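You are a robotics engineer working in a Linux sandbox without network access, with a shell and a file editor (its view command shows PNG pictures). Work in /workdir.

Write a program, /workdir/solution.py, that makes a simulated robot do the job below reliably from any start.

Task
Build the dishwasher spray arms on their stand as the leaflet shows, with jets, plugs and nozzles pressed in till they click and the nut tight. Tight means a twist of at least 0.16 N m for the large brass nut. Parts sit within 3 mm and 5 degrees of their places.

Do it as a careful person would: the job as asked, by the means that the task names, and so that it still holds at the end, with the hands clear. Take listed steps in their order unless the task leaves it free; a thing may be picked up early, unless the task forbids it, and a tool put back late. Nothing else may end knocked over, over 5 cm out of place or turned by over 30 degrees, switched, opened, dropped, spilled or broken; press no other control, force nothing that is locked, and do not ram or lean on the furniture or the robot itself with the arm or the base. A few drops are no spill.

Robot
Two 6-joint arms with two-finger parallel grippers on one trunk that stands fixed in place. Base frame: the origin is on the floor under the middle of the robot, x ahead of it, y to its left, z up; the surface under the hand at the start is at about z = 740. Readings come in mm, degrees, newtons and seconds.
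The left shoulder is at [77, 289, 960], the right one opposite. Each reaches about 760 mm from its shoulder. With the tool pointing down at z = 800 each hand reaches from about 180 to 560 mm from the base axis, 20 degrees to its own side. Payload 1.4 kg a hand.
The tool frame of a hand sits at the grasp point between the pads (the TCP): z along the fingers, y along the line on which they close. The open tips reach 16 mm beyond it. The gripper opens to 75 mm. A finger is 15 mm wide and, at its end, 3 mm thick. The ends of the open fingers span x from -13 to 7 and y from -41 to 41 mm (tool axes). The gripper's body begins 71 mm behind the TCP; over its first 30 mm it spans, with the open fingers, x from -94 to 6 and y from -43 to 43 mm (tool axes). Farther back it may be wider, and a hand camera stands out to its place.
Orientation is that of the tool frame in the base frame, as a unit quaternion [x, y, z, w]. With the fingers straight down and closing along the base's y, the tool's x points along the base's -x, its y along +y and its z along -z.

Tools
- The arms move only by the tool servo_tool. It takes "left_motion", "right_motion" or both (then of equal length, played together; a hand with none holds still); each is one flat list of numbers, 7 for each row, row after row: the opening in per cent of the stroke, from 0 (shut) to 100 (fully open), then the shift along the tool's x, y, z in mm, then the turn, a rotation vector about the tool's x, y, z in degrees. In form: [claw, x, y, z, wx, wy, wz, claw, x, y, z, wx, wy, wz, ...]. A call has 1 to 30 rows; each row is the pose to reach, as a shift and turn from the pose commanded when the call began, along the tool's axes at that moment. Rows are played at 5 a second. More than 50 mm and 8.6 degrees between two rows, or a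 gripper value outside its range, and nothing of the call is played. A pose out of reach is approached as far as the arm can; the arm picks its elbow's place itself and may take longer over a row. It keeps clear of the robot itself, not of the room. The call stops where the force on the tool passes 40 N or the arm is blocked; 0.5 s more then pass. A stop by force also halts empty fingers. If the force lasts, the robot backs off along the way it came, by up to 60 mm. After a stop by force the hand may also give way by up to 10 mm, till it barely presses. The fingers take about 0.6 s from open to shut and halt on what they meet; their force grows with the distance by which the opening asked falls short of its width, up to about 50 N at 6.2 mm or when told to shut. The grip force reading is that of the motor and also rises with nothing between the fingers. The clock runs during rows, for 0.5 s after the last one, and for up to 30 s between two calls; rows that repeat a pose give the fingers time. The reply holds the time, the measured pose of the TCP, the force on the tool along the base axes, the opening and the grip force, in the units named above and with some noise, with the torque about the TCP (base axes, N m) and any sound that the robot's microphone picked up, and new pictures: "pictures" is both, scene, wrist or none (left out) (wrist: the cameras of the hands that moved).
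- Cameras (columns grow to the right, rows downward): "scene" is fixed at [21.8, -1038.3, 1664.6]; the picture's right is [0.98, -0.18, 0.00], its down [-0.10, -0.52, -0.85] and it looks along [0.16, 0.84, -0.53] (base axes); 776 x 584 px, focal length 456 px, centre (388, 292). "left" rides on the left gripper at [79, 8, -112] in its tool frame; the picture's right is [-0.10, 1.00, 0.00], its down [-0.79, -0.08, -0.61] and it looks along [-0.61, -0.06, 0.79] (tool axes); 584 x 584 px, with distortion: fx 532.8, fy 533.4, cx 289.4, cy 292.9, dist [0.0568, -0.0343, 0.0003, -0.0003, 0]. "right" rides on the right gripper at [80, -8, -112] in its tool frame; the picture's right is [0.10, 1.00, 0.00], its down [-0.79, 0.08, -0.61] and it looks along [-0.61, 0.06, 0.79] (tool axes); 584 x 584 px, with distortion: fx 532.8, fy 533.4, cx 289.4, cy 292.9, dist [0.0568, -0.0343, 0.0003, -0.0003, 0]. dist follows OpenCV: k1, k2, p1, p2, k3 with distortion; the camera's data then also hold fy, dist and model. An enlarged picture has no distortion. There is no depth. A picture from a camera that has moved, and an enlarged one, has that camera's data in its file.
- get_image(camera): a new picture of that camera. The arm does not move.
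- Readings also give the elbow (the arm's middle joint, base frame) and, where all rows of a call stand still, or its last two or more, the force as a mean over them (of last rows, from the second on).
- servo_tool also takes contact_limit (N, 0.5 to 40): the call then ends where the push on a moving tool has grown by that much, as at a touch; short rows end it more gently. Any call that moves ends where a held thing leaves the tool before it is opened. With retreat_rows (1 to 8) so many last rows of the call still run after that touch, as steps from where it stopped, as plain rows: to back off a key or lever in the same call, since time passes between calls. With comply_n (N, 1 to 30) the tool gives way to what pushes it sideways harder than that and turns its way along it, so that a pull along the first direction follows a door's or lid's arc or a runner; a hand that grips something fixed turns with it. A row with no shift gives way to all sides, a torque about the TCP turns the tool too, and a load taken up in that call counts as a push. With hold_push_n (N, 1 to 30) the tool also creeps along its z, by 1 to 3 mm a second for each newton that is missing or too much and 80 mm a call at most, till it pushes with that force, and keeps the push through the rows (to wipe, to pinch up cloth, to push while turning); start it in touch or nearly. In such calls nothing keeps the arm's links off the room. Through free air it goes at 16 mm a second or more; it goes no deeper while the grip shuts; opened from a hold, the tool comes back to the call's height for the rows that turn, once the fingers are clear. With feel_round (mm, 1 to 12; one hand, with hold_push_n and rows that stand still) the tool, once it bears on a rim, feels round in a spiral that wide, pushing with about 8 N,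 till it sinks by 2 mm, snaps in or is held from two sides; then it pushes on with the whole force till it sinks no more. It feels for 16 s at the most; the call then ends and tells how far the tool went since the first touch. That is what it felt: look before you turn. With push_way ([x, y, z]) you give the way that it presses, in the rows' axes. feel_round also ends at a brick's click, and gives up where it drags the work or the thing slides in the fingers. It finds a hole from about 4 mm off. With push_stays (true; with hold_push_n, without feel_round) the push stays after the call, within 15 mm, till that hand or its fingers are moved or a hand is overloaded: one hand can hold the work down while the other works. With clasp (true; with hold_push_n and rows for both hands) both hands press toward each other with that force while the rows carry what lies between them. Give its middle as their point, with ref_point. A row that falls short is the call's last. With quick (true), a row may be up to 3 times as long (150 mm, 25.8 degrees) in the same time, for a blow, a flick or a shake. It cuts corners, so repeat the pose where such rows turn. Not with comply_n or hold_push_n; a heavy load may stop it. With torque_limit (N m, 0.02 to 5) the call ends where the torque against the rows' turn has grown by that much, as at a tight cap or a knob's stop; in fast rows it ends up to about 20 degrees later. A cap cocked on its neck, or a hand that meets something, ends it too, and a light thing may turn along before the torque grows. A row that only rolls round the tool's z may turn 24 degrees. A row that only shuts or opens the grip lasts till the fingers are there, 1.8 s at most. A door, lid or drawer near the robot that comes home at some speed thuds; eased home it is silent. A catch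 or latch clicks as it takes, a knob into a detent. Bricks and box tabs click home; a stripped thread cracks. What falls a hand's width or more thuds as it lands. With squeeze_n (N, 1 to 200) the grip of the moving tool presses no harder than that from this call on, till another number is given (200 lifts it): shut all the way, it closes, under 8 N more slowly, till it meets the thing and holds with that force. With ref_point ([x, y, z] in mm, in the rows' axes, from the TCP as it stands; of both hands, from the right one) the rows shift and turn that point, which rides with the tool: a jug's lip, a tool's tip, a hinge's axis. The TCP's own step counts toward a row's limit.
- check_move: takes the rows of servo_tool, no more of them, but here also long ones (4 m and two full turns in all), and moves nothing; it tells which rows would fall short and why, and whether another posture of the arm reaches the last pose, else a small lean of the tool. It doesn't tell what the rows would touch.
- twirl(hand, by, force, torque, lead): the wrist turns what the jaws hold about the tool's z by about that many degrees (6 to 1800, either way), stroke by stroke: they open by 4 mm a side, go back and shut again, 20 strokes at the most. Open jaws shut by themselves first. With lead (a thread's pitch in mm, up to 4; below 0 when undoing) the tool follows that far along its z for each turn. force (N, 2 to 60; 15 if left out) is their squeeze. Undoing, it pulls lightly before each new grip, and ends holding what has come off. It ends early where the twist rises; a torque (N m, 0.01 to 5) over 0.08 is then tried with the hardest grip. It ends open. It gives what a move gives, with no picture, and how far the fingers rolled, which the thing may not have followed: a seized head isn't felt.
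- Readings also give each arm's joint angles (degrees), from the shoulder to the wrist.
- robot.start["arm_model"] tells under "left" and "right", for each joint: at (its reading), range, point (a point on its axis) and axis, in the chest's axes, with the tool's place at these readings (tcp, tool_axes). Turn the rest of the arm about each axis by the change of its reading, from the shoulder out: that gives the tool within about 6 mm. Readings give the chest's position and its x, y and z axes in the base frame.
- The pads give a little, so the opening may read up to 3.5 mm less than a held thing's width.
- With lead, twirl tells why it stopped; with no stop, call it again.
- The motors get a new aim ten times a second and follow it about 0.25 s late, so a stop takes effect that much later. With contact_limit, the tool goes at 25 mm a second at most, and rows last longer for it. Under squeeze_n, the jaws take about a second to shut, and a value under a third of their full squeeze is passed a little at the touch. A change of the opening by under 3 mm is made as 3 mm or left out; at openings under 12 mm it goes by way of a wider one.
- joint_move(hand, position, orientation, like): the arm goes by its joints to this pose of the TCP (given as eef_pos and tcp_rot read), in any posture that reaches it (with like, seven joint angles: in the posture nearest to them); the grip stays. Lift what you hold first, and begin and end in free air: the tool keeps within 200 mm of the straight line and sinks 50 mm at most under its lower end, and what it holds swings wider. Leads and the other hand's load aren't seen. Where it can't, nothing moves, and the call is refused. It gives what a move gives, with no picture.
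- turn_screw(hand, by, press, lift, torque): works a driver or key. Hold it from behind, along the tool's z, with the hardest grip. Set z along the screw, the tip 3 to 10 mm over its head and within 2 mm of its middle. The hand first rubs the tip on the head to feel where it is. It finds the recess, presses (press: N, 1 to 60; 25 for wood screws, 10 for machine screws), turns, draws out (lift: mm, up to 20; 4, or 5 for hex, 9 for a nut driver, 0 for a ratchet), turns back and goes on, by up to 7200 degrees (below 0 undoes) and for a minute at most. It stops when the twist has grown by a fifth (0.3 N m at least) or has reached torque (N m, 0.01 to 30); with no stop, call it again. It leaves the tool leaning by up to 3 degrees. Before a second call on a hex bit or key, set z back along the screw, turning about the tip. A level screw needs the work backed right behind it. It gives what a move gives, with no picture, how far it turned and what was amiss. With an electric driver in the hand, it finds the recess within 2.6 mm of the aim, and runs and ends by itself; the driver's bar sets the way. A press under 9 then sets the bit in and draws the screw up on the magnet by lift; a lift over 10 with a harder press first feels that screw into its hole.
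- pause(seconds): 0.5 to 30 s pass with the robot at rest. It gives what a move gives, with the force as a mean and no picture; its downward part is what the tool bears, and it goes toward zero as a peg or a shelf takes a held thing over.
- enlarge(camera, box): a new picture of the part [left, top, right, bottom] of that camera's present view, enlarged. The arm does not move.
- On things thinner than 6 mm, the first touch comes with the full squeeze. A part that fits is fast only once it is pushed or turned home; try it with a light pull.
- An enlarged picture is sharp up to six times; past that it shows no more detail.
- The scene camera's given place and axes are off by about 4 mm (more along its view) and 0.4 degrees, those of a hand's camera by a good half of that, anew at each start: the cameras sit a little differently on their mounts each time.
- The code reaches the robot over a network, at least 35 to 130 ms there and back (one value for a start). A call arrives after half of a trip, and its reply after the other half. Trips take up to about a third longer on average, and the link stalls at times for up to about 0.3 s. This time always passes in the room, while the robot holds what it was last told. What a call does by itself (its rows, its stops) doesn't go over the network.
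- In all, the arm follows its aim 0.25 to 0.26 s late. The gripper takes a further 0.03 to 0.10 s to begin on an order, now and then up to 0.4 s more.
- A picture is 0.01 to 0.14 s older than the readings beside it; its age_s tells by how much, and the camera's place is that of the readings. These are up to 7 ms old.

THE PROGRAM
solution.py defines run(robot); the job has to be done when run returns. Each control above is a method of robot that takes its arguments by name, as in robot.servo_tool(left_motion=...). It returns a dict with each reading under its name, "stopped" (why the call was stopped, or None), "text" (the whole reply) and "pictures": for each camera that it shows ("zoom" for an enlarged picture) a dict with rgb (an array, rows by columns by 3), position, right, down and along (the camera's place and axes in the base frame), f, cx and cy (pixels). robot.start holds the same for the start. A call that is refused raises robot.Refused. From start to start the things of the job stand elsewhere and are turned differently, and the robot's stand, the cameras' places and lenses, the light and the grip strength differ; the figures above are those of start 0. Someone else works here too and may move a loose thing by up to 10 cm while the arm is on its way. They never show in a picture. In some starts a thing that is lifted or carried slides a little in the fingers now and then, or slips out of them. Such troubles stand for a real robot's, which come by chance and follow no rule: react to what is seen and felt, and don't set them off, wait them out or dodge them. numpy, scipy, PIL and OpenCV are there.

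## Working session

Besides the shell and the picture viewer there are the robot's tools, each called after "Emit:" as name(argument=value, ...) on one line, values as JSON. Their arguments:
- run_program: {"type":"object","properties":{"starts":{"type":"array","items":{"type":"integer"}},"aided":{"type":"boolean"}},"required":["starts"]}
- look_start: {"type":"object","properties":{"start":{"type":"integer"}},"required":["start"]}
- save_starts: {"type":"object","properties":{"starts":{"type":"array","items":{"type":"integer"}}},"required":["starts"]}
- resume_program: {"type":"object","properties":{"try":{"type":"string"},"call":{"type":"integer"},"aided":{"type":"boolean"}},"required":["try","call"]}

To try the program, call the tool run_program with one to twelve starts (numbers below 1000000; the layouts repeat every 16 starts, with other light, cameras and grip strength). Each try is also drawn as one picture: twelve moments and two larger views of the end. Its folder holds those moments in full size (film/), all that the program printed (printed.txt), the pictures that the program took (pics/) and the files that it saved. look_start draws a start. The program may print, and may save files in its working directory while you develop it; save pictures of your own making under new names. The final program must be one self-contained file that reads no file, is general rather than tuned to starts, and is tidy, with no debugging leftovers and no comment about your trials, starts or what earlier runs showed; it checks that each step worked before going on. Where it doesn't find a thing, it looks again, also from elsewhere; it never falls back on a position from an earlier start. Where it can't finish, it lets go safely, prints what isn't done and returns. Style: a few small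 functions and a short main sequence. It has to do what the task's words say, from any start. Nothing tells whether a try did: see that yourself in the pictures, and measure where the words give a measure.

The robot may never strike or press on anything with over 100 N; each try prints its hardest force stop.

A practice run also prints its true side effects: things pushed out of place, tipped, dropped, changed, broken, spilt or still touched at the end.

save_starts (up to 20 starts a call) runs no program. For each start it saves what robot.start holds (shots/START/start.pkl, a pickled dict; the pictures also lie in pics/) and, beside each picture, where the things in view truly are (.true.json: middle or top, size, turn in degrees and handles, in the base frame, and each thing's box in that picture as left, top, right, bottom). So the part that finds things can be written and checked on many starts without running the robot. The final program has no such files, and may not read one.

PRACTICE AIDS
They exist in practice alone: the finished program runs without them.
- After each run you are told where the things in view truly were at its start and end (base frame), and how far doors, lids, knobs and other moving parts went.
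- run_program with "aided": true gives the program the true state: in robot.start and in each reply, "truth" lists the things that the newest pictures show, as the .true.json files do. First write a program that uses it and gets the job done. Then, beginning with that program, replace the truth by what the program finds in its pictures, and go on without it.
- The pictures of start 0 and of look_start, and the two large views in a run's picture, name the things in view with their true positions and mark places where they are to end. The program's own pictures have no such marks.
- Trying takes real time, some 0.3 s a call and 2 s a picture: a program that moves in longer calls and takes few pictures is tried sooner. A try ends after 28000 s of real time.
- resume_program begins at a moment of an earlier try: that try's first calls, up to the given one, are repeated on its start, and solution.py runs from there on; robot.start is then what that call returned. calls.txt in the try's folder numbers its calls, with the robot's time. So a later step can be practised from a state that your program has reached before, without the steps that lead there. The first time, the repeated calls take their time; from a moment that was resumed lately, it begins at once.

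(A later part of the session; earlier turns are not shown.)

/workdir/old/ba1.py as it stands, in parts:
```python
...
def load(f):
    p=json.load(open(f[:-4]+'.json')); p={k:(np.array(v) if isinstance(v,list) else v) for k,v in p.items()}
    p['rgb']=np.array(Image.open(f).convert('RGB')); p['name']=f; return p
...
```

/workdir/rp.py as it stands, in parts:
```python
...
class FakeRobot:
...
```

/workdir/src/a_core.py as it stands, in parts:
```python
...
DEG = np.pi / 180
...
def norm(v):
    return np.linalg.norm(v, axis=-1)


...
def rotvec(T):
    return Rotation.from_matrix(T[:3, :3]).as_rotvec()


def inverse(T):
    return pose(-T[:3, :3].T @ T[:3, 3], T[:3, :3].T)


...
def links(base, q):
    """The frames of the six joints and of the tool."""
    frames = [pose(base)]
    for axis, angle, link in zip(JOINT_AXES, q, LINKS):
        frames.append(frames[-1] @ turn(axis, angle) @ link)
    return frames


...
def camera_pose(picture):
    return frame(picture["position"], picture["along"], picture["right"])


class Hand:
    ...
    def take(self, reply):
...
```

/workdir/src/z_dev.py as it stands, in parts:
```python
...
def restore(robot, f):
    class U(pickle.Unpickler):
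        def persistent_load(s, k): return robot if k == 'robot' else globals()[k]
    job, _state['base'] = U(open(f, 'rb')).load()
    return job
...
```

```bash
cd /workdir; cat src/i_build.py src/w_main.py
```

```text
# ---------------------------------------------------------------- threading things on the spindle

SEATS = (45, 61, 87, 110, 123, 135.5)       # the middles of what is on the spindle, over the table
ALL_ROUND = np.arange(0, 360, 10) * DEG


def move_stand(bench, place):
    """Takes note of where the stand, with all that is on it, has been seen."""
    stand = bench.stand
    shift = pose(flat(place - stand.place))
    for thing in [stand] + bench.built:
        thing.T = shift @ thing.T


def find_stand(bench):
    """Looks for the stand and the arms on it from above, in case that they have moved."""
    for aside in (0.6, -0.6, 1.3, -1.3):
        view = bench.sight(bench.stand.place + UP * 50, 340, aside)
        for thing in bench.built:
            view.hide(thing.shape, thing.T, 3)
        T, score = find_fixture([view], STAND, TABLE, lambda points: norm(points - bench.stand.place) < 160)
        note('find stand', score)  #D
        if score > 0.2:
            move_stand(bench, T[:3, 3])
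            view.unmask()
            return find_angles(bench, view)
    raise Trouble("the stand was not found")


def spindle_end(bench, hand):
    """Where the foot of the spindle is, by its upper end as seen past the thing in the hand."""
    start, bodies = bench.stand.T, SPINDLE.bodies
    shown = np.vstack([carry(start, block(19, 19, 100, 152)), hand.where(hand.load.place + block(18, 18, -18, 18))])
    view = refit_load(hand, hand.close_up(shown))
    if bench.built:
        last = bench.built[-1].shape
        collar = last.bodies[last.is_arm] + UP * SEATS[len(bench.built) - 1]
        bodies = [collar, bodies[0].clip((-9, -9, collar[:, 2].max()), None), *bodies[1:]]
    shape = Shape("spindle", None, bodies, SPINDLE.rims)
    T, score = seek(view, shape, start, 10, near(start, (3, 3, 3), (0.2, 0.2, 0.2)))
    note('spindle', T[:3, 3], T[:3, 3] - bench.stand.place, score, 'load', hand.where(hand.load.place) - T[:3, 3], (hand.pose() @ hand.load.T)[:2, 2] / DEG); show(view, view.load, (shape, T), text='spindle %.2f' % score)  #D
    if score < 0.33:
        raise Trouble("the spindle is not where it was")
    return carry(T, UP * 140) - UP * 140


def over_spindle(bench, shape, leans, seat):
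    """Holds a thing beside the spindle's end. Gives the hand, its azimuth and the foot of the spindle."""
    clear = 152 - shape.bottom
    goal = Goal(bench.stand.place + UP * seat, leans, ALL_ROUND, np.linspace(2, clear + 3 - seat, 5))
    hand, tool = fetch(bench, shape, goal)
    azimuth = bearing(tool[:3, 1]) - np.pi / 2
    asides = [heading(azimuth + side) * (shape.width / 2 + 14) for side in (np.pi / 2, -np.pi / 2)]
    aside = min(asides, key=lambda aside: norm(goal.place + aside - hand.base))
    bench.travel(hand, hand.solve(upright(hand.load.T, bench.stand.place + UP * clear + aside, azimuth)))
    return hand, azimuth, spindle_end(bench, hand)


def seated(view, shape, T):
    """The pose of a thing that should sit here on the spindle; None if the picture does not show it."""
    found, score = seek(view, shape, T, 8, near(T, (3, 3, 3), (2, 2, 3)))
    note('seated', (found - T)[:3, 3], found[:3, 2], score); show(view, (shape, found), text='seated %.2f' % score); tr(shape.name[-4:] + '|stand')  #D
    return frame(T[:3, 3], UP, found[:3, 0]) if score > 0.3 and abs(found[2, 3] - T[2, 3]) < 6 else None


def thread(bench, shape):
    """Slides a ring, the spacer or a spray arm down the spindle."""
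    seat = SEATS[len(bench.built)]
    leans = {lean: abs(lean - 35) / 25 for lean in range(25, 46 if shape.is_arm else 51, 5)}
    hand, azimuth, foot = over_spindle(bench, shape, leans, seat)

    def tool(height):
        return upright(hand.load.T, foot + UP * height, azimuth)

    hand.glide(tool(152 - shape.bottom), pace=8)
    hand.settle(tool(149 - shape.bottom), hand.load.place, 1.2, UP, 2.5, tries=4)
    hand.glide(tool(entered := max(120 - shape.bottom, seat + 1)), pace=5)
    miss = hand.where(hand.load.place) - foot - UP * entered
    note('entered', miss, hand.reply[hand.name + '_wrist_force'])  #D
    if miss[2] > 17 or norm(miss[:2]) > 9:
        hand.slide(UP * 35)
        raise Trouble(f"the {shape.name} does not go on the spindle")
    foot += flat(miss) * (norm(miss[:2]) > 2)
    with contextlib.suppress(Stopped):      # from here on it can only slide down to its seat
        hand.glide(tool(seat + 1), pace=7)
    note('down', hand.where(hand.load.place) - foot, hand.reply[hand.name + '_wrist_force'])  #D
    T = frame(bench.stand.place + UP * seat, UP, release(hand).T[:3, 0])
    found = seated(hand.close_up(carry(T, block(60 if shape.is_arm else 26, 26, -26, 26))), shape, T)
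    if found is None and (found := seated(bench.sight(T[:3, 3], 260, 0), shape, T)) is None:
        raise Trouble(f"the {shape.name} does not sit in its place")
    bench.built.append(Thing(shape, found))
    bench.things.append(bench.built[-1])


# ---------------------------------------------------------------- turning the spray arms

def find_angles(bench, view):
    """Measures which way the spray arms point, the upper one first."""
    for arm in bench.arms()[::-1]:
        starts = [pose(arm.place) @ turn(2, bearing(arm.T[:3, 0]) + angle * DEG) for angle in range(-88, 92, 4)]
        starts = sorted(starts, key=lambda T: clearness(view, arm.shape, T, 4))[-3:]
        T, score = max((fit([view], arm.shape, T, near(T, (1.5, 1.5, 0.5), (0.7, 0.7, 3)), (5, 3, 1.5, 1)) for T in starts), key=best_fit)
        note('angle', arm.shape.name, bearing(T[:3, 0]) / DEG, (T - arm.T)[:3, 3], score); show(view, (arm.shape, T), text='angle %.2f' % score)  #D
        if sum(colours_shown(view, arm.shape, T @ turn(2, np.pi))) > sum(colours_shown(view, arm.shape, T)) + 0.6:
            T = T @ turn(2, np.pi)
        note('colours', np.array(colours_shown(view, arm.shape, T)), np.array(colours_shown(view, arm.shape, T @ turn(2, np.pi))))  #D
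        if score > 0.25:
            arm.T = frame(arm.place, UP, T[:3, 0])
        elif arm is bench.arms()[-1]:
            raise Trouble(f"the {arm.shape.name} was not seen on the stand")
        view.hide(arm.shape, arm.T, 2)


def pushes(bench, arm, start, angle):
    """The ways to push an arm round by an angle with the shut fingertips: (cost, hand, path)."""
    way, level = np.sign(angle), arm.place + UP * (arm.shape.top - 12)
    after = Thing(arm.shape, arm.T @ turn(2, angle))
    for hand, end, lean, aside in itertools.product(bench.hands, (0, np.pi), (20, 45), (-40, 0, 40)):
        axes = leaning(bearing(arm.place - hand.base) + aside * DEG, lean * DEG)

        def posture(turned, height=0):
            return hand.solve(placed(axes, PINCH + (0, 0, 3), level + heading(start + end + turned) * 90 + UP * height), 3 * DEG)

        def lag(thing, turned, gap, heights):
            """How far behind the bar the fingertips are when they have this gap to it."""
            room = Room([bench.table, thing], hand, 0)
            for behind in np.arange(8, 40, 1.5) * DEG:
                path = [posture(turned - way * behind, height) for height in heights]
                if all(q is not None for q in path) and room.clearance(*path) > gap:
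                    return behind
            return np.nan

        if any(posture(turned) is None for turned in (-way * 0.4, angle - way * 0.25)):
            continue
        first, last = -way * lag(arm, 0, 7, (0, 15, 30)), angle - way * lag(after, angle, 0, (0,))
        if np.isnan(first + last):
            continue
        path = [posture(first, height) for height in (45, 30, 18, 8)]
        path += [posture(turned) for turned in np.linspace(first, last, int(abs(last - first) / (5 * DEG)) + 3)]
        path += [posture(last - way * 0.1, height) for height in (0, 15, 30, 45)]
        if all(q is not None for q in path):
            gap = Room([thing for thing in bench.things if thing is not arm], hand, 0).clearance(*path[::2])
            if gap > 3:
                yield max(hand.strain(q) for q in path) + np.exp(-gap / 6) + 3 * abs(angle - last) + abs(hand.q - path[0]).max() / 3, hand, path


def swing(bench, arm, target, within):
    """Pushes a spray arm round till it points this way."""
    for _ in range(8):
        now = bearing(arm.T[:3, 0])
        angle = (target - now + np.pi) % (2 * np.pi) - np.pi
        note('swing', now / DEG, target / DEG)  #D
        if abs(angle) < within:
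            return
        steps = [np.clip(angle, -most * DEG, most * DEG) for most in (110, 70, 40, 20)]
        for step in dict.fromkeys(steps + [-np.sign(angle) * most * DEG for most in (110, 70)]):
            if ways := list(pushes(bench, arm, now, step)):
                break
        else:
            raise Trouble(f"the {arm.shape.name} cannot be turned")
        _, hand, path = min(ways, key=cheapest)
        bench.travel(hand, path[0], 0)
        arm.T = arm.T @ turn(2, step)
        hand.follow(path[1:-4] + path[-5:-4] * 2 + path[-4:])
        find_angles(bench, bench.sight(arm.place, 300, 0))
    raise Trouble(f"the {arm.shape.name} does not turn as it should")


def line_up(bench):
    """Turns the rinse arm till it lies along the wash arm."""
    for _ in range(3):
        lower, upper = (bearing(arm.T[:3, 0]) for arm in bench.arms())
        if abs(half_turn(lower - upper)) < 3.5 * DEG:
            return
        swing(bench, bench.arms()[1], upper + half_turn(lower - upper), 3 * DEG)


# ---------------------------------------------------------------- jets, plugs and nozzles

def hole_goal(shape, T, hole):
    across = bearing(T[:3, 1]) + np.r_[-45:46:15, 135:226:15] * DEG
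    leans = {-46: 0, -52: 0.3} | ({-22: 0, -34: 0} if shape is PLUG else {})
    return Goal(carry(T, hole) + UP * 6, leans, across, (0, 14, 32))


def next_hole(bench, arm, shape):
    """Chooses the hole that is filled next; turns the arm first if that pays."""
    holes = [hole for hole, part in arm.shape.holes if part is shape]
    side = np.sign(np.median([thing.place[1] for thing in bench.search(shape)]))

    def costs(T):
        now, arm.T = arm.T, T
        planners = [Planner(bench, shape, hole_goal(shape, T, hole)._replace(leans={-46: 0})) for hole in holes]
        arm.T = now
        return [min([7] + [cost + 1.5 * (hand.side != side) for (hand, _), cost in planner.onward.items()]) for planner in planners]

    if min(now := costs(arm.T)) > 1.2:
        turns = {angle: costs(arm.T @ turn(2, angle * DEG)) for angle in range(-165, 181, 15) if angle}
        angle = min(turns, key=lambda angle: min(turns[angle]) + np.mean(turns[angle]) / 2 + abs(angle) / 300)
        note('holes', np.array(now), angle, np.array(turns[angle]))  #D
        if min(turns[angle]) < min(now) - 0.8:
            swing(bench, arm, bearing(arm.T[:3, 0]) + angle * DEG, 7 * DEG)
            now = costs(arm.T)
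    note('holes', np.array(now))  #D
    return holes[np.argmin(now)]


def measure(hand, arm, hole, level):
    """Measures the held part and the bar in one picture. Gives the bar's pose."""
    view = refit_load(hand, hand.close_up(carry(level, hole + block(46 if arm.shape.top > 10 else 66, 18, 0, 20))))
    T, score = seek(view, arm.shape, level, 8, near(level, (0.6, 0.6, 1), (0.1, 0.1, 0.75), level[:3, :3]))
    rel = inverse(T) @ hand.pose() @ hand.load.T; note('measure', carry(rel, UP * hand.load.shape.bottom) - hole, rel[:2, 2] / DEG, (T - arm.T)[:3, 3], T[:3, 2] / DEG, score); show(view, view.load, (arm.shape, T), text='aim %.2f' % score)  #D
    if score < 0.3:
        raise Trouble(f"the {arm.shape.name} is not where it was")
    return T


def aim(hand, arm, hole, azimuth):
    """Brings the stem's tip just over the hole, tilted as the bar will tilt under the push."""
    tilt = twist([0, 0, 0, *np.cross(UP, arm.T[:3, 0]) * np.sign(hole[0]) * 0.88 / arm.shape.top])
    level = arm.T
    for attempt in range(7):
        level = measure(hand, arm, hole, level)
        tip, mouth = carry(hand.load.T, UP * hand.load.shape.bottom), carry(level, hole)
        axes, arc = tilt @ upright(hand.load.T, mouth, azimuth), hand.arc(tip)
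        off = hand.where(tip) - mouth
        landing = norm((off - arc / arc[2] * (off[2] - 1))[:2])
        note('landing', landing, off[2])  #D
        if landing < 0.45 + 0.05 * attempt and off[2] < 5:
            break
        if off[2] > 9:
            hand.glide(placed(axes, tip, mouth + arc / arc[2] * 5))
            hand.settle(placed(axes, tip, mouth + arc / arc[2] * 5), tip, 0.8, arc, 1.2, 0.8 * DEG, tries=3)
        else:
            hand.settle(placed(axes, tip, mouth + UP + arc / arc[2] * 2), tip, 0.3, arc, 1.0, 1.2 * DEG, tries=4)
    arm.T = frame(arm.place, UP, level[:3, 0])
    return tip


def press_in(bench, shape):
    """Puts one jet, plug or nozzle into the upper arm and presses it till it clicks."""
    arm = bench.arms()[-1]
    hole = next_hole(bench, arm, shape)
    hand, tool = fetch(bench, shape, hole_goal(shape, arm.T, hole))
    bench.travel(hand, hand.solve(up(tool, 24)))
    for _ in range(3):
        tip = aim(hand, arm, hole, bearing(tool[:3, 1]) - np.pi / 2)
        hand.sounds, above = "", hand.pose()
        hand.sink(tip, 6 + abs(hole[0]) * 0.88 / arm.shape.top)
        for force in (7, 13, 17, 21):
            if "snap" not in hand.sounds:
                with contextlib.suppress(Stopped):
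                    hand.push(tip, -UP * force)
                note('push', force, hand.where(tip) - carry(arm.T, hole), hand.reply[hand.name + '_wrist_force'], hand.opening)  #D
        if "snap" not in hand.sounds: show(hand.close_up(carry(arm.T, hole + block(40, 18, -10, 20))), text='no snap')  #D
        hand.push(tip, -UP, rows=2)
        if "snap" in hand.sounds:
            release(hand, 5)
            arm.shape = filled(arm.shape, hole, shape)
            return
        hand.glide(up(above, 8), pace=6)
    raise Trouble(f"a {shape.name} does not click in")


# ---------------------------------------------------------------- the nut

NUT_GRIP = np.array([3.0, 0.0, 14.0])
PITCH = 1.25


def set_nut(bench):
    """Sets the nut on the end of the spindle."""
    hand, azimuth, foot = over_spindle(bench, NUT, {lean: abs(lean - 35) / 25 for lean in range(25, 56, 5)}, 144)
    middle = hand.load.place
    hand.glide(upright(hand.load.T, foot + UP * 159, azimuth), pace=8)
    for _ in range(3):
        foot, arc = spindle_end(bench, hand), hand.arc(middle)
        for attempt in range(2):
            hover = upright(hand.load.T, foot + UP * 151.5 + arc / arc[2] * 4, azimuth)
            hand.settle(hover, hand.load.place, 0.4, arc, 1.2, tries=5)
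            foot = foot if attempt else spindle_end(bench, hand)
        hand.sink(middle, 11)
        refit_load(hand)
        note('nut down', hand.where(hand.load.place) - foot)  #D
        if hand.where(hand.load.place)[2] - foot[2] < 148.5:
            nut = release(hand, 14)
            nut.T = pose(bench.stand.place + UP * 144.2)
            bench.things.append(nut)
            return bench.built.append(nut)
        hand.glide(upright(hand.load.T, foot + UP * 158, azimuth), pace=6)
    raise Trouble("the nut does not go on the thread")


def measure_nut(bench, hand, middle):
    """Where the nut is, and the gap between it and the ring."""
    view = hand.close_up(middle + block(24, 24, -26, 14))
    T, sure = max((fit([view], NUT, pose(middle + UP * rise), near(pose(middle), (4, 4, 3), (0.5, 0.5, 0.5)), (4, 2, 1, 0.6, 0.4, 0.3))
                   for rise in (0, -3, 3)), key=best_fit)
    view.hide(NUT, T, 0.6)
    under = pose(T[:3, 3] + UP * (123 + TABLE - middle[2]))
    S, score = max((fit([view], RING, up(under, rise), near(under, (0.4, 0.4, 4), (0.2, 0.2, 0.2)), (2, 1, 0.6, 0.4, 0.3))
                    for rise in (0, -2, 2)), key=best_fit)
    note('nut', T[:3, 3], T[2, 3] - S[2, 3] - 12.5, sure, score, [(x['centre'], x['yaw']) for x in truth('nut')]); show(view, (NUT, T), (RING, S), text='nut')  #D
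    if sure < 0.3:
        raise Trouble("the nut is not on the spindle")
    return T[:3, 3], T[2, 3] - S[2, 3] - 12.5


def widest_stroke(bench, middle):
    """The hand, the lean and the azimuths of the longest turn about the nut."""
    ways = []
    for hand, lean in itertools.product(bench.hands, np.arange(30, 61, 5) * DEG):
        room, run = Room([thing for thing in bench.things if thing is not bench.built[-1]], hand, 46), []
        for azimuth in bearing(middle - hand.base) + np.arange(-110, 111, 5) * DEG:
            q = hand.solve(placed(leaning(azimuth, lean), NUT_GRIP, middle), 6 * DEG)
            run = run + [azimuth] if q is not None and hand.strain(q) < 1.5 and room.clearance(q) > 2 else []
            ways.append((abs(lean - 35 * DEG) / (2 * DEG) - min(len(run), 30), hand, lean, run))
    return min(ways, key=cheapest)[1:]


def tighten(bench):
    """Screws the nut down, stroke by stroke, till it resists with well over the twist that is asked."""
    nut = bench.built[-1]
    hand, lean, azimuths = widest_stroke(bench, bench.stand.place + UP * 136)
    note('stroke', hand.name, lean / DEG, len(azimuths) * 5)  #D
    if len(azimuths) < 6:
        raise Trouble("the nut is out of reach")

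    def tool(azimuth):
        return placed(leaning(azimuth, lean), NUT_GRIP, middle + UP)

    middle, halfway = nut.place, len(azimuths) // 2
    bench.travel(hand, hand.solve(up(tool(azimuths[halfway]), 22)), 46)
    middle, _ = measure_nut(bench, hand, middle)
    hand.glide(tool(azimuths[halfway]), pace=7)
    hand.follow([hand.solve(tool(azimuth), -3 * DEG) for azimuth in azimuths[halfway:]])
    advance = PITCH * (azimuths[-1] - azimuths[0]) / (2 * np.pi)
    for stroke in range(int(18 / advance)):
        if stroke % 3 == 0:
            middle, gap = measure_nut(bench, hand, middle)
            nut.T = pose(bench.stand.place + UP * (SEATS[-1] + gap))
            hand.settle(tool(azimuths[-1]), NUT_GRIP, 1.5, tries=1)
        hand.grip(0, 25, 6)
        try:
            hand.follow([hand.solve(tool(azimuth), -3 * DEG) for azimuth in azimuths[-2::-1]], **({"torque_limit": 0.25} if gap < 1.5 else {}))
            tight = False
        except Stopped:
            tight = gap < 1.5
        note('stroke', stroke, gap, hand.opening, hand.reply[hand.name + '_moment'], hand.sounds)  #D
        hand.grip(46, 200, 3)
        if tight and measure_nut(bench, hand, middle)[1] < 0.7:
            return hand.withdraw()
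        middle, gap = middle - UP * min(advance, max(gap, 0)), gap - advance
        now = azimuths[0] + (bearing(hand.pose()[:3, 1]) - np.pi / 2 - azimuths[0] + 1) % (2 * np.pi) - 1
        hand.follow([hand.solve(tool(azimuth), -3 * DEG) for azimuth in azimuths if azimuth > now or azimuth == azimuths[-1]])
    raise Trouble("the nut does not get tight")


# ---------------------------------------------------------------- the job

def recover(bench):
    """After a step that went wrong: gets the hands clear and brings what is known up to date."""
    for hand in bench.hands:
        if hand.load and hand.opening < 4:
            bench.last_seen[hand.load.shape], hand.load = flat(hand.where(PINCH)) + UP * TABLE, None
        if bench.room(hand).clearance(hand.q) < 10:
            with contextlib.suppress(Trouble):
                hand.slide(UP * 35)
    if bench.stand:
        find_stand(bench)


def persist(bench, step, *arguments):
    """Does a step; tries it again, a few times, if it goes wrong."""
    for attempts_left in range(4, -1, -1):
        try:
            if attempts_left < 4:
                recover(bench)
            return step(bench, *arguments)
        except Trouble as trouble:
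            print(f"Trouble: {trouble}.")
            note('TROUBLE', trouble); count_trouble()  #D
            if not attempts_left:
                raise


def clear_hands(bench):
    """Puts back what is still held, and takes the hands away."""
    for hand in bench.hands:
        if hand.load:
            set_down(bench, hand, hand.taken)
    for hand in bench.hands:
        bench.park(hand)


STEPS = [("calibrating at the leaflet", find_leaflet), ("finding the parts", Bench.survey),
         ("the lower ring", thread, RING), ("the wash arm", thread, WASH_ARM),
         *[(f"jet {n + 1}", press_in, JET) for n in range(6)], *[(f"plug {n + 1}", press_in, PLUG) for n in range(2)],
         ("the spacer", thread, SPACER), ("the rinse arm", thread, RINSE_ARM),
         *[(f"nozzle {n + 1}", press_in, NOZZLE) for n in range(4)], ("lining up the arms", line_up),
         ("the upper ring", thread, RING), ("the nut", set_nut), ("tightening the nut", tighten),
         ("clearing the hands", clear_hands)]
```

```bash
cd /workdir; cat src/z_dev.py src/x0.py src/x2.py; cat rp.py; cat st.sh t.py vs.py dl.py ed.py
```

```text
# ---------------------------------------------------------------- development only
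import os, re, time, signal, pickle
np.set_printoptions(precision=2, suppress=True, linewidth=220)
LOG = []
_T0 = time.time()
_state = {}
def note(*a):
    with open('notes.txt', 'a') as f:
        print('[%d %.0fs]' % (len(LOG), time.time() - _T0), *[np.round(x, 2) if isinstance(x, (float, np.floating)) else x for x in a], file=f)
def startno():
    m = re.search(r'start(\d+)', os.getcwd()); return int(m.group(1)) if m else -1
class Rec:
    def __init__(s, robot, limit):
        s.r = robot; s.start = robot.start; s.Refused = robot.Refused
        def boom(*a): raise KeyboardInterrupt('watchdog')
        signal.signal(signal.SIGALRM, boom); signal.alarm(limit)
    def __getattr__(s, n):
        def f(**k):
            o = getattr(s.r, n)(**k)
            LOG.append((n, k, {a: b for a, b in o.items() if a != 'pictures'}))
            if o.get('stopped'): note('STOP', o['stopped'])
            for line in o['text'].split('\n'):
                if n == 'servo_tool' and not re.match(r'stops so|time_s|left_|right_|chest|head pan|left joints|right joints', line): note('TEXT', line)
            return o
        return f
    def save(s):
        pickle.dump(LOG, open('log.pkl', 'wb'))
def keep(view, tag=''):
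    os.makedirs('views', exist_ok=True)
    k = _state['n'] = _state.get('n', 0) + 1
    cv2.imwrite('views/%03d.png' % k, view.rgb[..., ::-1])
    pickle.dump(dict({a: b for a, b in view.__dict__.items() if a in ('opening', 'focal', 'centre', 'read', 'tool', 'camera', 'eye')}, tag=tag, name=view.hand.name, call=len(LOG)), open('views/%03d.pkl' % k, 'wb'))
    return view
def loadview(f):
    v = View.__new__(View); v.__dict__.update(pickle.load(open(f[:-4] + '.pkl', 'rb'))); v.rgb = cv2.imread(f[:-4] + '.png')[..., ::-1].copy()
    v.smooth = cv2.GaussianBlur(np.float32(v.rgb), (0, 0), 0.8)
    v.free = np.ones(v.rgb.shape[:2], np.uint8)
    for part, side in itertools.product((FINGER, FINGER_ROOT, PALM), (-1, 1)):
        v.fill(v.free, carry(v.tool, (part + (0, v.opening / 2, 0)) * (1, side, 1)), 0)
    return v

def draw(v, shape, T, im=None, col=(255, 0, 255)):
    im = v.rgb.copy() if im is None else im
    p, n, k = edge_points(v, shape, T)
    for x in v.pixels(carry(T, p)):
        if abs(x).max() < 5000: cv2.circle(im, tuple(int(c * 8) for c in x), 10, col, -1, cv2.LINE_AA, 3)
    return im

def show(v, *pairs, text=''):
    im = v.rgb.copy()
    for sh, T in pairs: draw(v, sh, T, im)
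    keep(v, [(sh.name, T) for sh, T in pairs])
    cv2.putText(im, '%d c%d %s' % (_state['n'], len(LOG) + _state.get('base', 0), text), (5, 22), 0, 0.7, (255, 0, 0), 2)
    cv2.imwrite('views/%03d.jpg' % _state['n'], im[..., ::-1])
def truth(key=''):
    for n, k, o in LOG[::-1]:
        if n in ('get_image', 'enlarge'):
            return [t for t in o.get('truth', []) if re.search(key, t['name']) and 'board' not in t['name'] and t['centre'][2] > 700]
def tr(key):
    note('TRUTH', *['%s %s y%d t%d;' % (t['name'].split()[-2][:4] + t['name'].split()[-1], [int(x) for x in t['centre']], t['yaw'], t['tilt']) for t in truth(key)])
class _P(pickle.Pickler):
    def persistent_id(s, o):
        if isinstance(o, Rec) or type(o).__name__ == 'FakeRobot': return 'robot'
        if isinstance(o, Shape):
            for k, v in globals().items():
                if v is o: return k
        if isinstance(o, type) and globals().get(o.__name__) is o and o.__name__ != 'Rec': return o.__name__
def checkpoint(job, name):
    call = len(LOG) + _state.get('base', 0)
    with open('cp_%s.pkl' % name, 'wb') as f: _P(f).dump((job, call))
    note('CHECKPOINT', name, 'call', call)
def restore(robot, f):
    class U(pickle.Unpickler):
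        def persistent_load(s, k): return robot if k == 'robot' else globals()[k]
    job, _state['base'] = U(open(f, 'rb')).load()
    return job
def count_trouble():
    _state['troubles'] = _state.get('troubles', 0) + 1
    if _state['troubles'] > TROUBLES: raise KeyboardInterrupt('too many troubles')
LIMIT, RESUME, LAST, SKIP, TROUBLES = 1500, None, 99, (5, 6, 7, 8, 9, 16, 17), 5
def run(robot):
    rb = Rec(robot, LIMIT)
    try:
        if RESUME:
            bench, first = restore(rb, RESUME)
            for hand in bench.hands:
                hand.take(rb.start)
        else:
            bench, first = Bench(rb), 0
        for index, (name, *step) in enumerate(STEPS):
            if index < first or index >= LAST or index in SKIP: continue
            note('=====', index, name, 'cpu', int(time.process_time()))
            try:
                persist(bench, *step)
            except Trouble:
                if step[0] not in (press_in, line_up): raise
                note('GIVEN UP', name); persist(bench, clear_hands)
            checkpoint((bench, index + 1), '%02d' % (index + 1))
        note('DONE')
    except (Exception, KeyboardInterrupt) as e:
        import traceback; note('FAILED', traceback.format_exc()[-900:])
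    signal.alarm(0)
    pickle.dump([(n, {a: b for a, b in k.items()}, {a: b for a, b in o.items() if a != 'text'}) for n, k, o in LOG], open('log.pkl', 'wb'))
exec(open('/workdir/dl.py').read())
import json
TROUBLES=99
class Done(BaseException): pass
class FakeRobot:
    def __init__(s,d):
        s.L=pickle.load(open(d+'/log.pkl','rb')); fs=sorted(glob.glob(d+'/pics/*.png'),key=lambda f:int(os.path.basename(f).split('_')[0]))[3:]
        s.pic=dict(zip([i for i,x in enumerate(s.L) if x[0] in('get_image','enlarge')],fs)); s.stop=len(s.L)
    def call(s,n,k):
        if s.i>=s.stop: raise Done
        m,k0,o=s.L[s.i]
        if m!=n: print('DIVERGED at',s.i+1,m,n); raise Done
        o=dict(o)
        if s.i in s.pic:
            f=s.pic[s.i]; p=json.load(open(f[:-4]+'.json')); p['rgb']=cv2.imread(f)[...,::-1].copy(); o['pictures']={f[:-4].split('_')[-1]:p}
        s.i+=1; LOG.append((n,k,o)); return o
    def servo_tool(s,**k): return s.call('servo_tool',k)
    def get_image(s,**k): return s.call('get_image',k)
    def enlarge(s,**k): return s.call('enlarge',k)
def note(*a): print('[%d]'%R.i,*[np.round(x,2) if isinstance(x,(float,np.floating)) else x for x in a])
def show(*a,**k): pass
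def keep(v,*a): return v
def replay(run,step,stop=None,cp=None):
    global R,B
    d=glob.glob('/workdir/runs/%s*'%run)[0]; R=FakeRobot(d)
    f=[f for f in sorted(glob.glob(d+'/cp_*.pkl')) if int(f[-6:-4])<=step][-1]
    B,_=restore(R,f); R.i=_state['base']; R.stop=stop or R.stop
    try: persist(B,*STEPS[step][1:])
    except Done: pass
    return B
date; for d in runs/$1*; do echo -n "${d#runs/}: "; grep -h "=====\|TROUBLE\|GIVEN\|FAILED\|DONE\|STOP\|out of reach\|thud" $d/notes.txt | sed -E 's/^\[([0-9]+) [0-9]+s\] ===== ([0-9]+).*/#\2@\1/; s/^\[([0-9]+) [0-9]+s\]/@\1/; s/TROUBLE the /!/; s/STOP stopped in row [0-9]+ \((.).*: (the )?/STOP \1 /; s/TEXT (.).*out of reach.*/REACH \1/' | cut -c1-52 | tr '\n' ' '; tail -1 $d/notes.txt | cut -c1-14; done
exec(open('dl.py').read())
L=pickle.load(open(sorted(glob.glob('runs/%s*'%sys.argv[1]))[0]+'/log.pkl','rb'))
for i in range(int(sys.argv[2]),min(int(sys.argv[3]),len(L))):
    n,k,o=L[i]
    for h in('left','right'):
        if n=='servo_tool' and h+'_motion' in k: print(i+1,h[0],len(k[h+'_motion'])//7,o['time_s'],o[h+'_eef_pos'],o[h+'_wrist_force'],o[h+'_moment'],o[h+'_opening'],o.get('heard',''),o['stopped'] or '')
    if n!='servo_tool': print(i+1,n,[(t['name'][-9:],t['centre'],t['yaw']) for t in o.get('truth',[]) if re.search(sys.argv[4] if len(sys.argv)>4 else 'stand|wash arm',t['name'])])
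import sys,glob,pickle,cv2,numpy as np
# vs.py RUN from_call to_call cols size : annotated views by call number
d=sorted(glob.glob('/workdir/runs/%s*'%sys.argv[1]))[0]; a,b,c,s=map(int,sys.argv[2:6])
fs=[f for f in sorted(glob.glob(d+'/views/*.jpg')) if a<=pickle.load(open(f[:-4]+'.pkl','rb'))['call']<=b]
if len(sys.argv)>6: fs=[fs[int(i)] for i in sys.argv[6:]]
ims=[cv2.resize(cv2.imread(f),(s,s),interpolation=cv2.INTER_AREA) for f in fs]
while len(ims)%c: ims.append(ims[0]*0)
cv2.imwrite('/workdir/v/m.png',np.vstack([np.hstack(ims[i:i+c]) for i in range(0,len(ims),c)]))
import sys,glob
for _f in [x[13:-3] for x in sorted(glob.glob('/workdir/src/?_*.py'))]:
    try: exec(compile(open('/workdir/src/%s.py'%_f).read(),'/workdir/src/%s.py'%_f,'exec'))
    except FileNotFoundError: pass
class FakeRobot: pass
def fakehands(n=0):
    r=FakeRobot(); r.start=pickle.load(open('/workdir/shots/%d/start.pkl'%(n%16),'rb'))
    return {k:Hand(r,k) for k in('left','right')}
def loadrun(d):
    H=fakehands(int(d.split('start')[1].strip('/')))
    V=[loadview(f) for f in sorted(glob.glob(d+'/views/*.png'))]
    for v in V: v.hand=H[v.name]
    try:
        for h,(o,m) in zip(H.values(),pickle.load(open(d+'/cal.pkl','rb'))): h.offsets,h.mount=o,m
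    except FileNotFoundError: pass
    return H,V
def tile(ims,c,s,out='v/m.png'):
    ims=[cv2.resize(i,(s,s),interpolation=cv2.INTER_AREA) for i in ims]
    while len(ims)%c: ims.append(ims[0]*0)
    cv2.imwrite(out,np.vstack([np.hstack(ims[i:i+c]) for i in range(0,len(ims),c)])[...,::-1])
def gn(f,v,it=8,sc=2):
    for i in range(it):
        r=f(v); J=np.array([(f(v+1e-4*e)-r)/1e-4 for e in np.eye(len(v))]).T
        w=1/np.sqrt(1+(r/(sc if i>2 else 30))**2)
        v=v-np.linalg.lstsq(J*w[:,None],r*w,rcond=None)[0]
    return v
def grav(h,q):
    C=links(h.base,q); pts=[(C[2][:3,3]*.5+C[1][:3,3]*.5,1.2,2),(C[2][:3,3]*.5+C[3][:3,3]*.5,1.0,3),(C[4][:3,3],.45,4),((C[6]@[-44,0,-130,1])[:3],.4,5),((C[6]@[-30,0,-90,1])[:3],.7,6)]
    return np.array([sum(np.cross((p-C[j][:3,3])/1000,[0,0,-9.81*m])@C[j][:3,JOINT_AXES[j]] for p,m,n in pts if j<n) for j in range(6)])
SH={'jet':JET,'plug':PLUG,'nozzle':NOZZLE,'spacer':SPACER,'ring':RING,'nut':NUT}
def shapeof(t):
    if 'board' in t['name']: return None
    for k in SH:
        if t['name'].endswith(k): return SH[k]
def loadcal(d):
    H,V=loadrun(d); hs,reads,pl,spots=pickle.load(open(d+'/cal2.pkl','rb'))
    for h,(o,m,b) in zip(H.values(),hs): h.offsets,h.mount,h.base=o,m,b
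    for v,r in zip(V,reads): v.read=r; v.locate()
    return H,V,pickle.load(open(d+'/things.pkl','rb'))
def tagof(v): return v.tag if isinstance(v.tag,str) else v.tag['name']
def grid(im,xs,ys,step=10):
    im=im.copy()
    for i,x in enumerate(xs):
        if abs(x%step)<1e-6: cv2.line(im,(i,0),(i,8),(255,0,0),1); cv2.putText(im,'%d'%x,(i-8,20),0,.35,(255,0,0),1)
    for i,y in enumerate(ys):
        if abs(y%step)<1e-6: cv2.line(im,(0,i),(8,i),(255,0,0),1); cv2.putText(im,'%d'%y,(10,i+4),0,.35,(255,0,0),1)
    return im
def near0(T0,ps,rs):
    return lambda T: np.r_[(T[:3,3]-T0[:3,3])/ps, rotvec(T@inverse(T0))/(np.array(rs)*DEG)]
def views(run,*ns):
    d=sorted(glob.glob('/workdir/runs/%s*'%run))[0]
    return [loadview(d+'/views/%03d.png'%n) for n in ns]
def rectify(v,T,ext,res=30):
    "image on the plane through the thing's axis that faces the camera"
    z=T[:3,2]; s=unit(np.cross(z,T[:3,3]-v.eye)); xs=(np.arange(-ext*res,ext*res)/res).round(4)
    return grid(sample(v.rgb,v.pixels(T[:3,3]+xs[None,:,None]*s+xs[:,None,None]*z),cv2.INTER_CUBIC),xs,xs,2)
def calib(data, make, p0, rounds=4, tilt=3):
    "joint fit of shape parameters and poses; data = [(view, T)]"
    p=np.array(p0,float); Ts=[T for v,T in data]
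    for r in range(rounds):
        sh=make(p); H=np.eye(len(p))*2.0; g=np.zeros(len(p)); sc=[]
        for i,(v,_) in enumerate(data):
            T,s=fit([v],sh,Ts[i],near(Ts[i],(3,3,3),(tilt,)*3),(2,1,.6,.4,.3) if r==0 else (.5,.3)); Ts[i]=T; sc.append(s)
            P,N,K=edge_points(v,sh,T); px=v.pixels(carry(T,P)); scale=v.scale(T[:3,3])
            shift,clear=find_edges(v,px,N,K,sh.colour,max(.3*scale,2),1); use=clear>.15
            P,N,px,shift,w=P[use],N[use],px[use],shift[use],np.sqrt(clear[use]/(1+(shift[use]/.8)**2))
            def allp(s): return np.vstack(s.bodies+[x[0] for x in s.rims])
            A=allp(sh); idx=np.argmin(((P[:,None]-A[None])**2).sum(2),1)
            Jp=np.array([np.sum((v.pixels(carry(T,P+(allp(make(p+e*1e-2))-A)[idx]))-px)*N,1)/1e-2 for e in np.eye(len(p))]).T*w[:,None]
            Jt=np.array([np.sum((v.pixels(carry(T@twist(e*1e-4),P))-px)*N,1)/1e-4 for e in np.eye(6)]).T*w[:,None]
            Q=np.linalg.inv(Jt.T@Jt+np.diag([1e-4]*3+[(1/(tilt*DEG))**2]*3)); B=Jp.T@Jt
            H+=Jp.T@Jp-B@Q@B.T; g+=Jp.T@(shift*w)-B@Q@Jt.T@(shift*w)
        p=p+np.linalg.solve(H,g)
    print(p.round(3),'+-',np.sqrt(np.diag(np.linalg.inv(H))).round(3),np.round(sc,2)); return p,Ts
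def loadsweep(s):
    d='/workdir/runs/034_start%d'%s
    r=FakeRobot(); b=restore(r,d+'/cp_swept.pkl'); V=[loadview(f) for f in sorted(glob.glob(d+'/views/*.png'))]
    for v in V: v.hand=b.hands[v.name=='right']
    return b,V,pickle.load(open(d+'/things.pkl','rb'))
SW=[17,18,19,20,21,22,23,24,26,27,28]
def tagged(d,name):
    out=[]
    for f in sorted(glob.glob(d+'/views/*.pkl')):
        t=pickle.load(open(f,'rb'))
        if not isinstance(t['tag'],str) and any(n==name for n,_ in t['tag']): out.append((f,t))
    return out
Shape.is_arm=False; Shape.inserts=()
def sub(f,a,b,n=1):
    f='/workdir/src/'+f+'.py'
    s=open(f).read(); assert s.count(a)>=1,(f,a); open(f,'w').write(s.replace(a,b) if n==0 else s.replace(a,b,n))
def span(f,a,b,new):
    f='/workdir/src/'+f+'.py'
    s=open(f).read(); i=s.index(a); j=s.index(b,i+1) if b else len(s); open(f,'w').write(s[:i]+new+s[j:])
```

```bash
cd /workdir; cat > q1.py <<'EOF'
exec(open('rp.py').read())
for run in ('038_start48','038_start51','038_start54'):
    d=glob.glob('runs/%s*'%run)[0]; R=FakeRobot(d)
    i=[k for k in R.pic][30]
    print(R.L[i][0], [k for k in R.L[i][2].keys()])
    B,_=restore(R,sorted(glob.glob(d+'/cp_*.pkl'))[0])
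    for h in B.hands:
        rows=[];res=[];ori=[]
        for i,f in R.pic.items():
            if R.L[i][1]['camera']!=h.name: continue
            j=max(k for k in range(i) if R.L[k][0]=='servo_tool')
            o=R.L[j][2]; h.take(o)
            p=json.load(open(f[:-4]+'.json'))
            C=camera_pose(p); T=C@inverse(h.given_mount); F=links(h.origin,h.read)[-1]
            rows.append(np.hstack([np.eye(3),T[:3,:3]])); res.append(T[:3,3]-F[:3,3]); ori.append(rotvec(inverse(F)@T)/DEG)
        A=np.vstack(rows); b=np.concatenate(res); x=np.linalg.lstsq(A,b,rcond=None)[0]
        r=(b-A@x).reshape(-1,3)
        print(run,h.name,len(rows),x,np.percentile(norm(r),[50,90,100]),'ori',np.mean(ori,0),np.std(ori,0),'mount',h.given_mount[:3,3]+x[3:])
EOF
timeout 300 python q1.py
```

```text
get_image ['stopped', 'taken', 'truth']
038_start48 left 59 [-0.18 -0.6   0.91 -0.13  0.5   1.05] [0.29 0.43 0.74] ori [ 0.01 -0.02 -0.  ] [0.04 0.04 0.05] mount [  79.54    7.77 -112.02]
038_start48 right 111 [ 0.65  0.6  -0.39  0.68 -0.59 -0.35] [0.26 0.44 0.98] ori [ 0.02 -0.03  0.03] [0.05 0.05 0.05] mount [  79.45   -7.92 -111.98]
get_image ['stopped', 'taken', 'truth']
038_start51 left 157 [-0.76  0.13  0.82 -0.72 -0.12  0.88] [0.25 0.43 2.37] ori [ 0.06 -0.05 -0.  ] [0.06 0.06 0.06] mount [  79.43    7.65 -112.02]
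038_start51 right 27 [ 0.57 -0.49 -0.37  0.71  0.33 -0.4 ] [0.41 1.1  1.37] ori [0.06 0.01 0.03] [0.07 0.05 0.06] mount [  79.52   -8.05 -111.93]
enlarge ['stopped', '5.54 times; it has an f, cx and cy of its own', 'truth']
038_start54 left 68 [-0.39  0.1   0.51 -0.61 -0.16  0.47] [0.29 0.58 0.81] ori [-0.05 -0.02 -0.04] [0.06 0.06 0.06] mount [  79.46    7.93 -112.11]
038_start54 right 115 [ 0.14 -0.72 -0.28  0.21  0.81 -0.27] [0.27 0.49 1.49] ori [-0.11 -0.   -0.05] [0.07 0.07 0.08] mount [  79.54   -7.61 -112.03]
```

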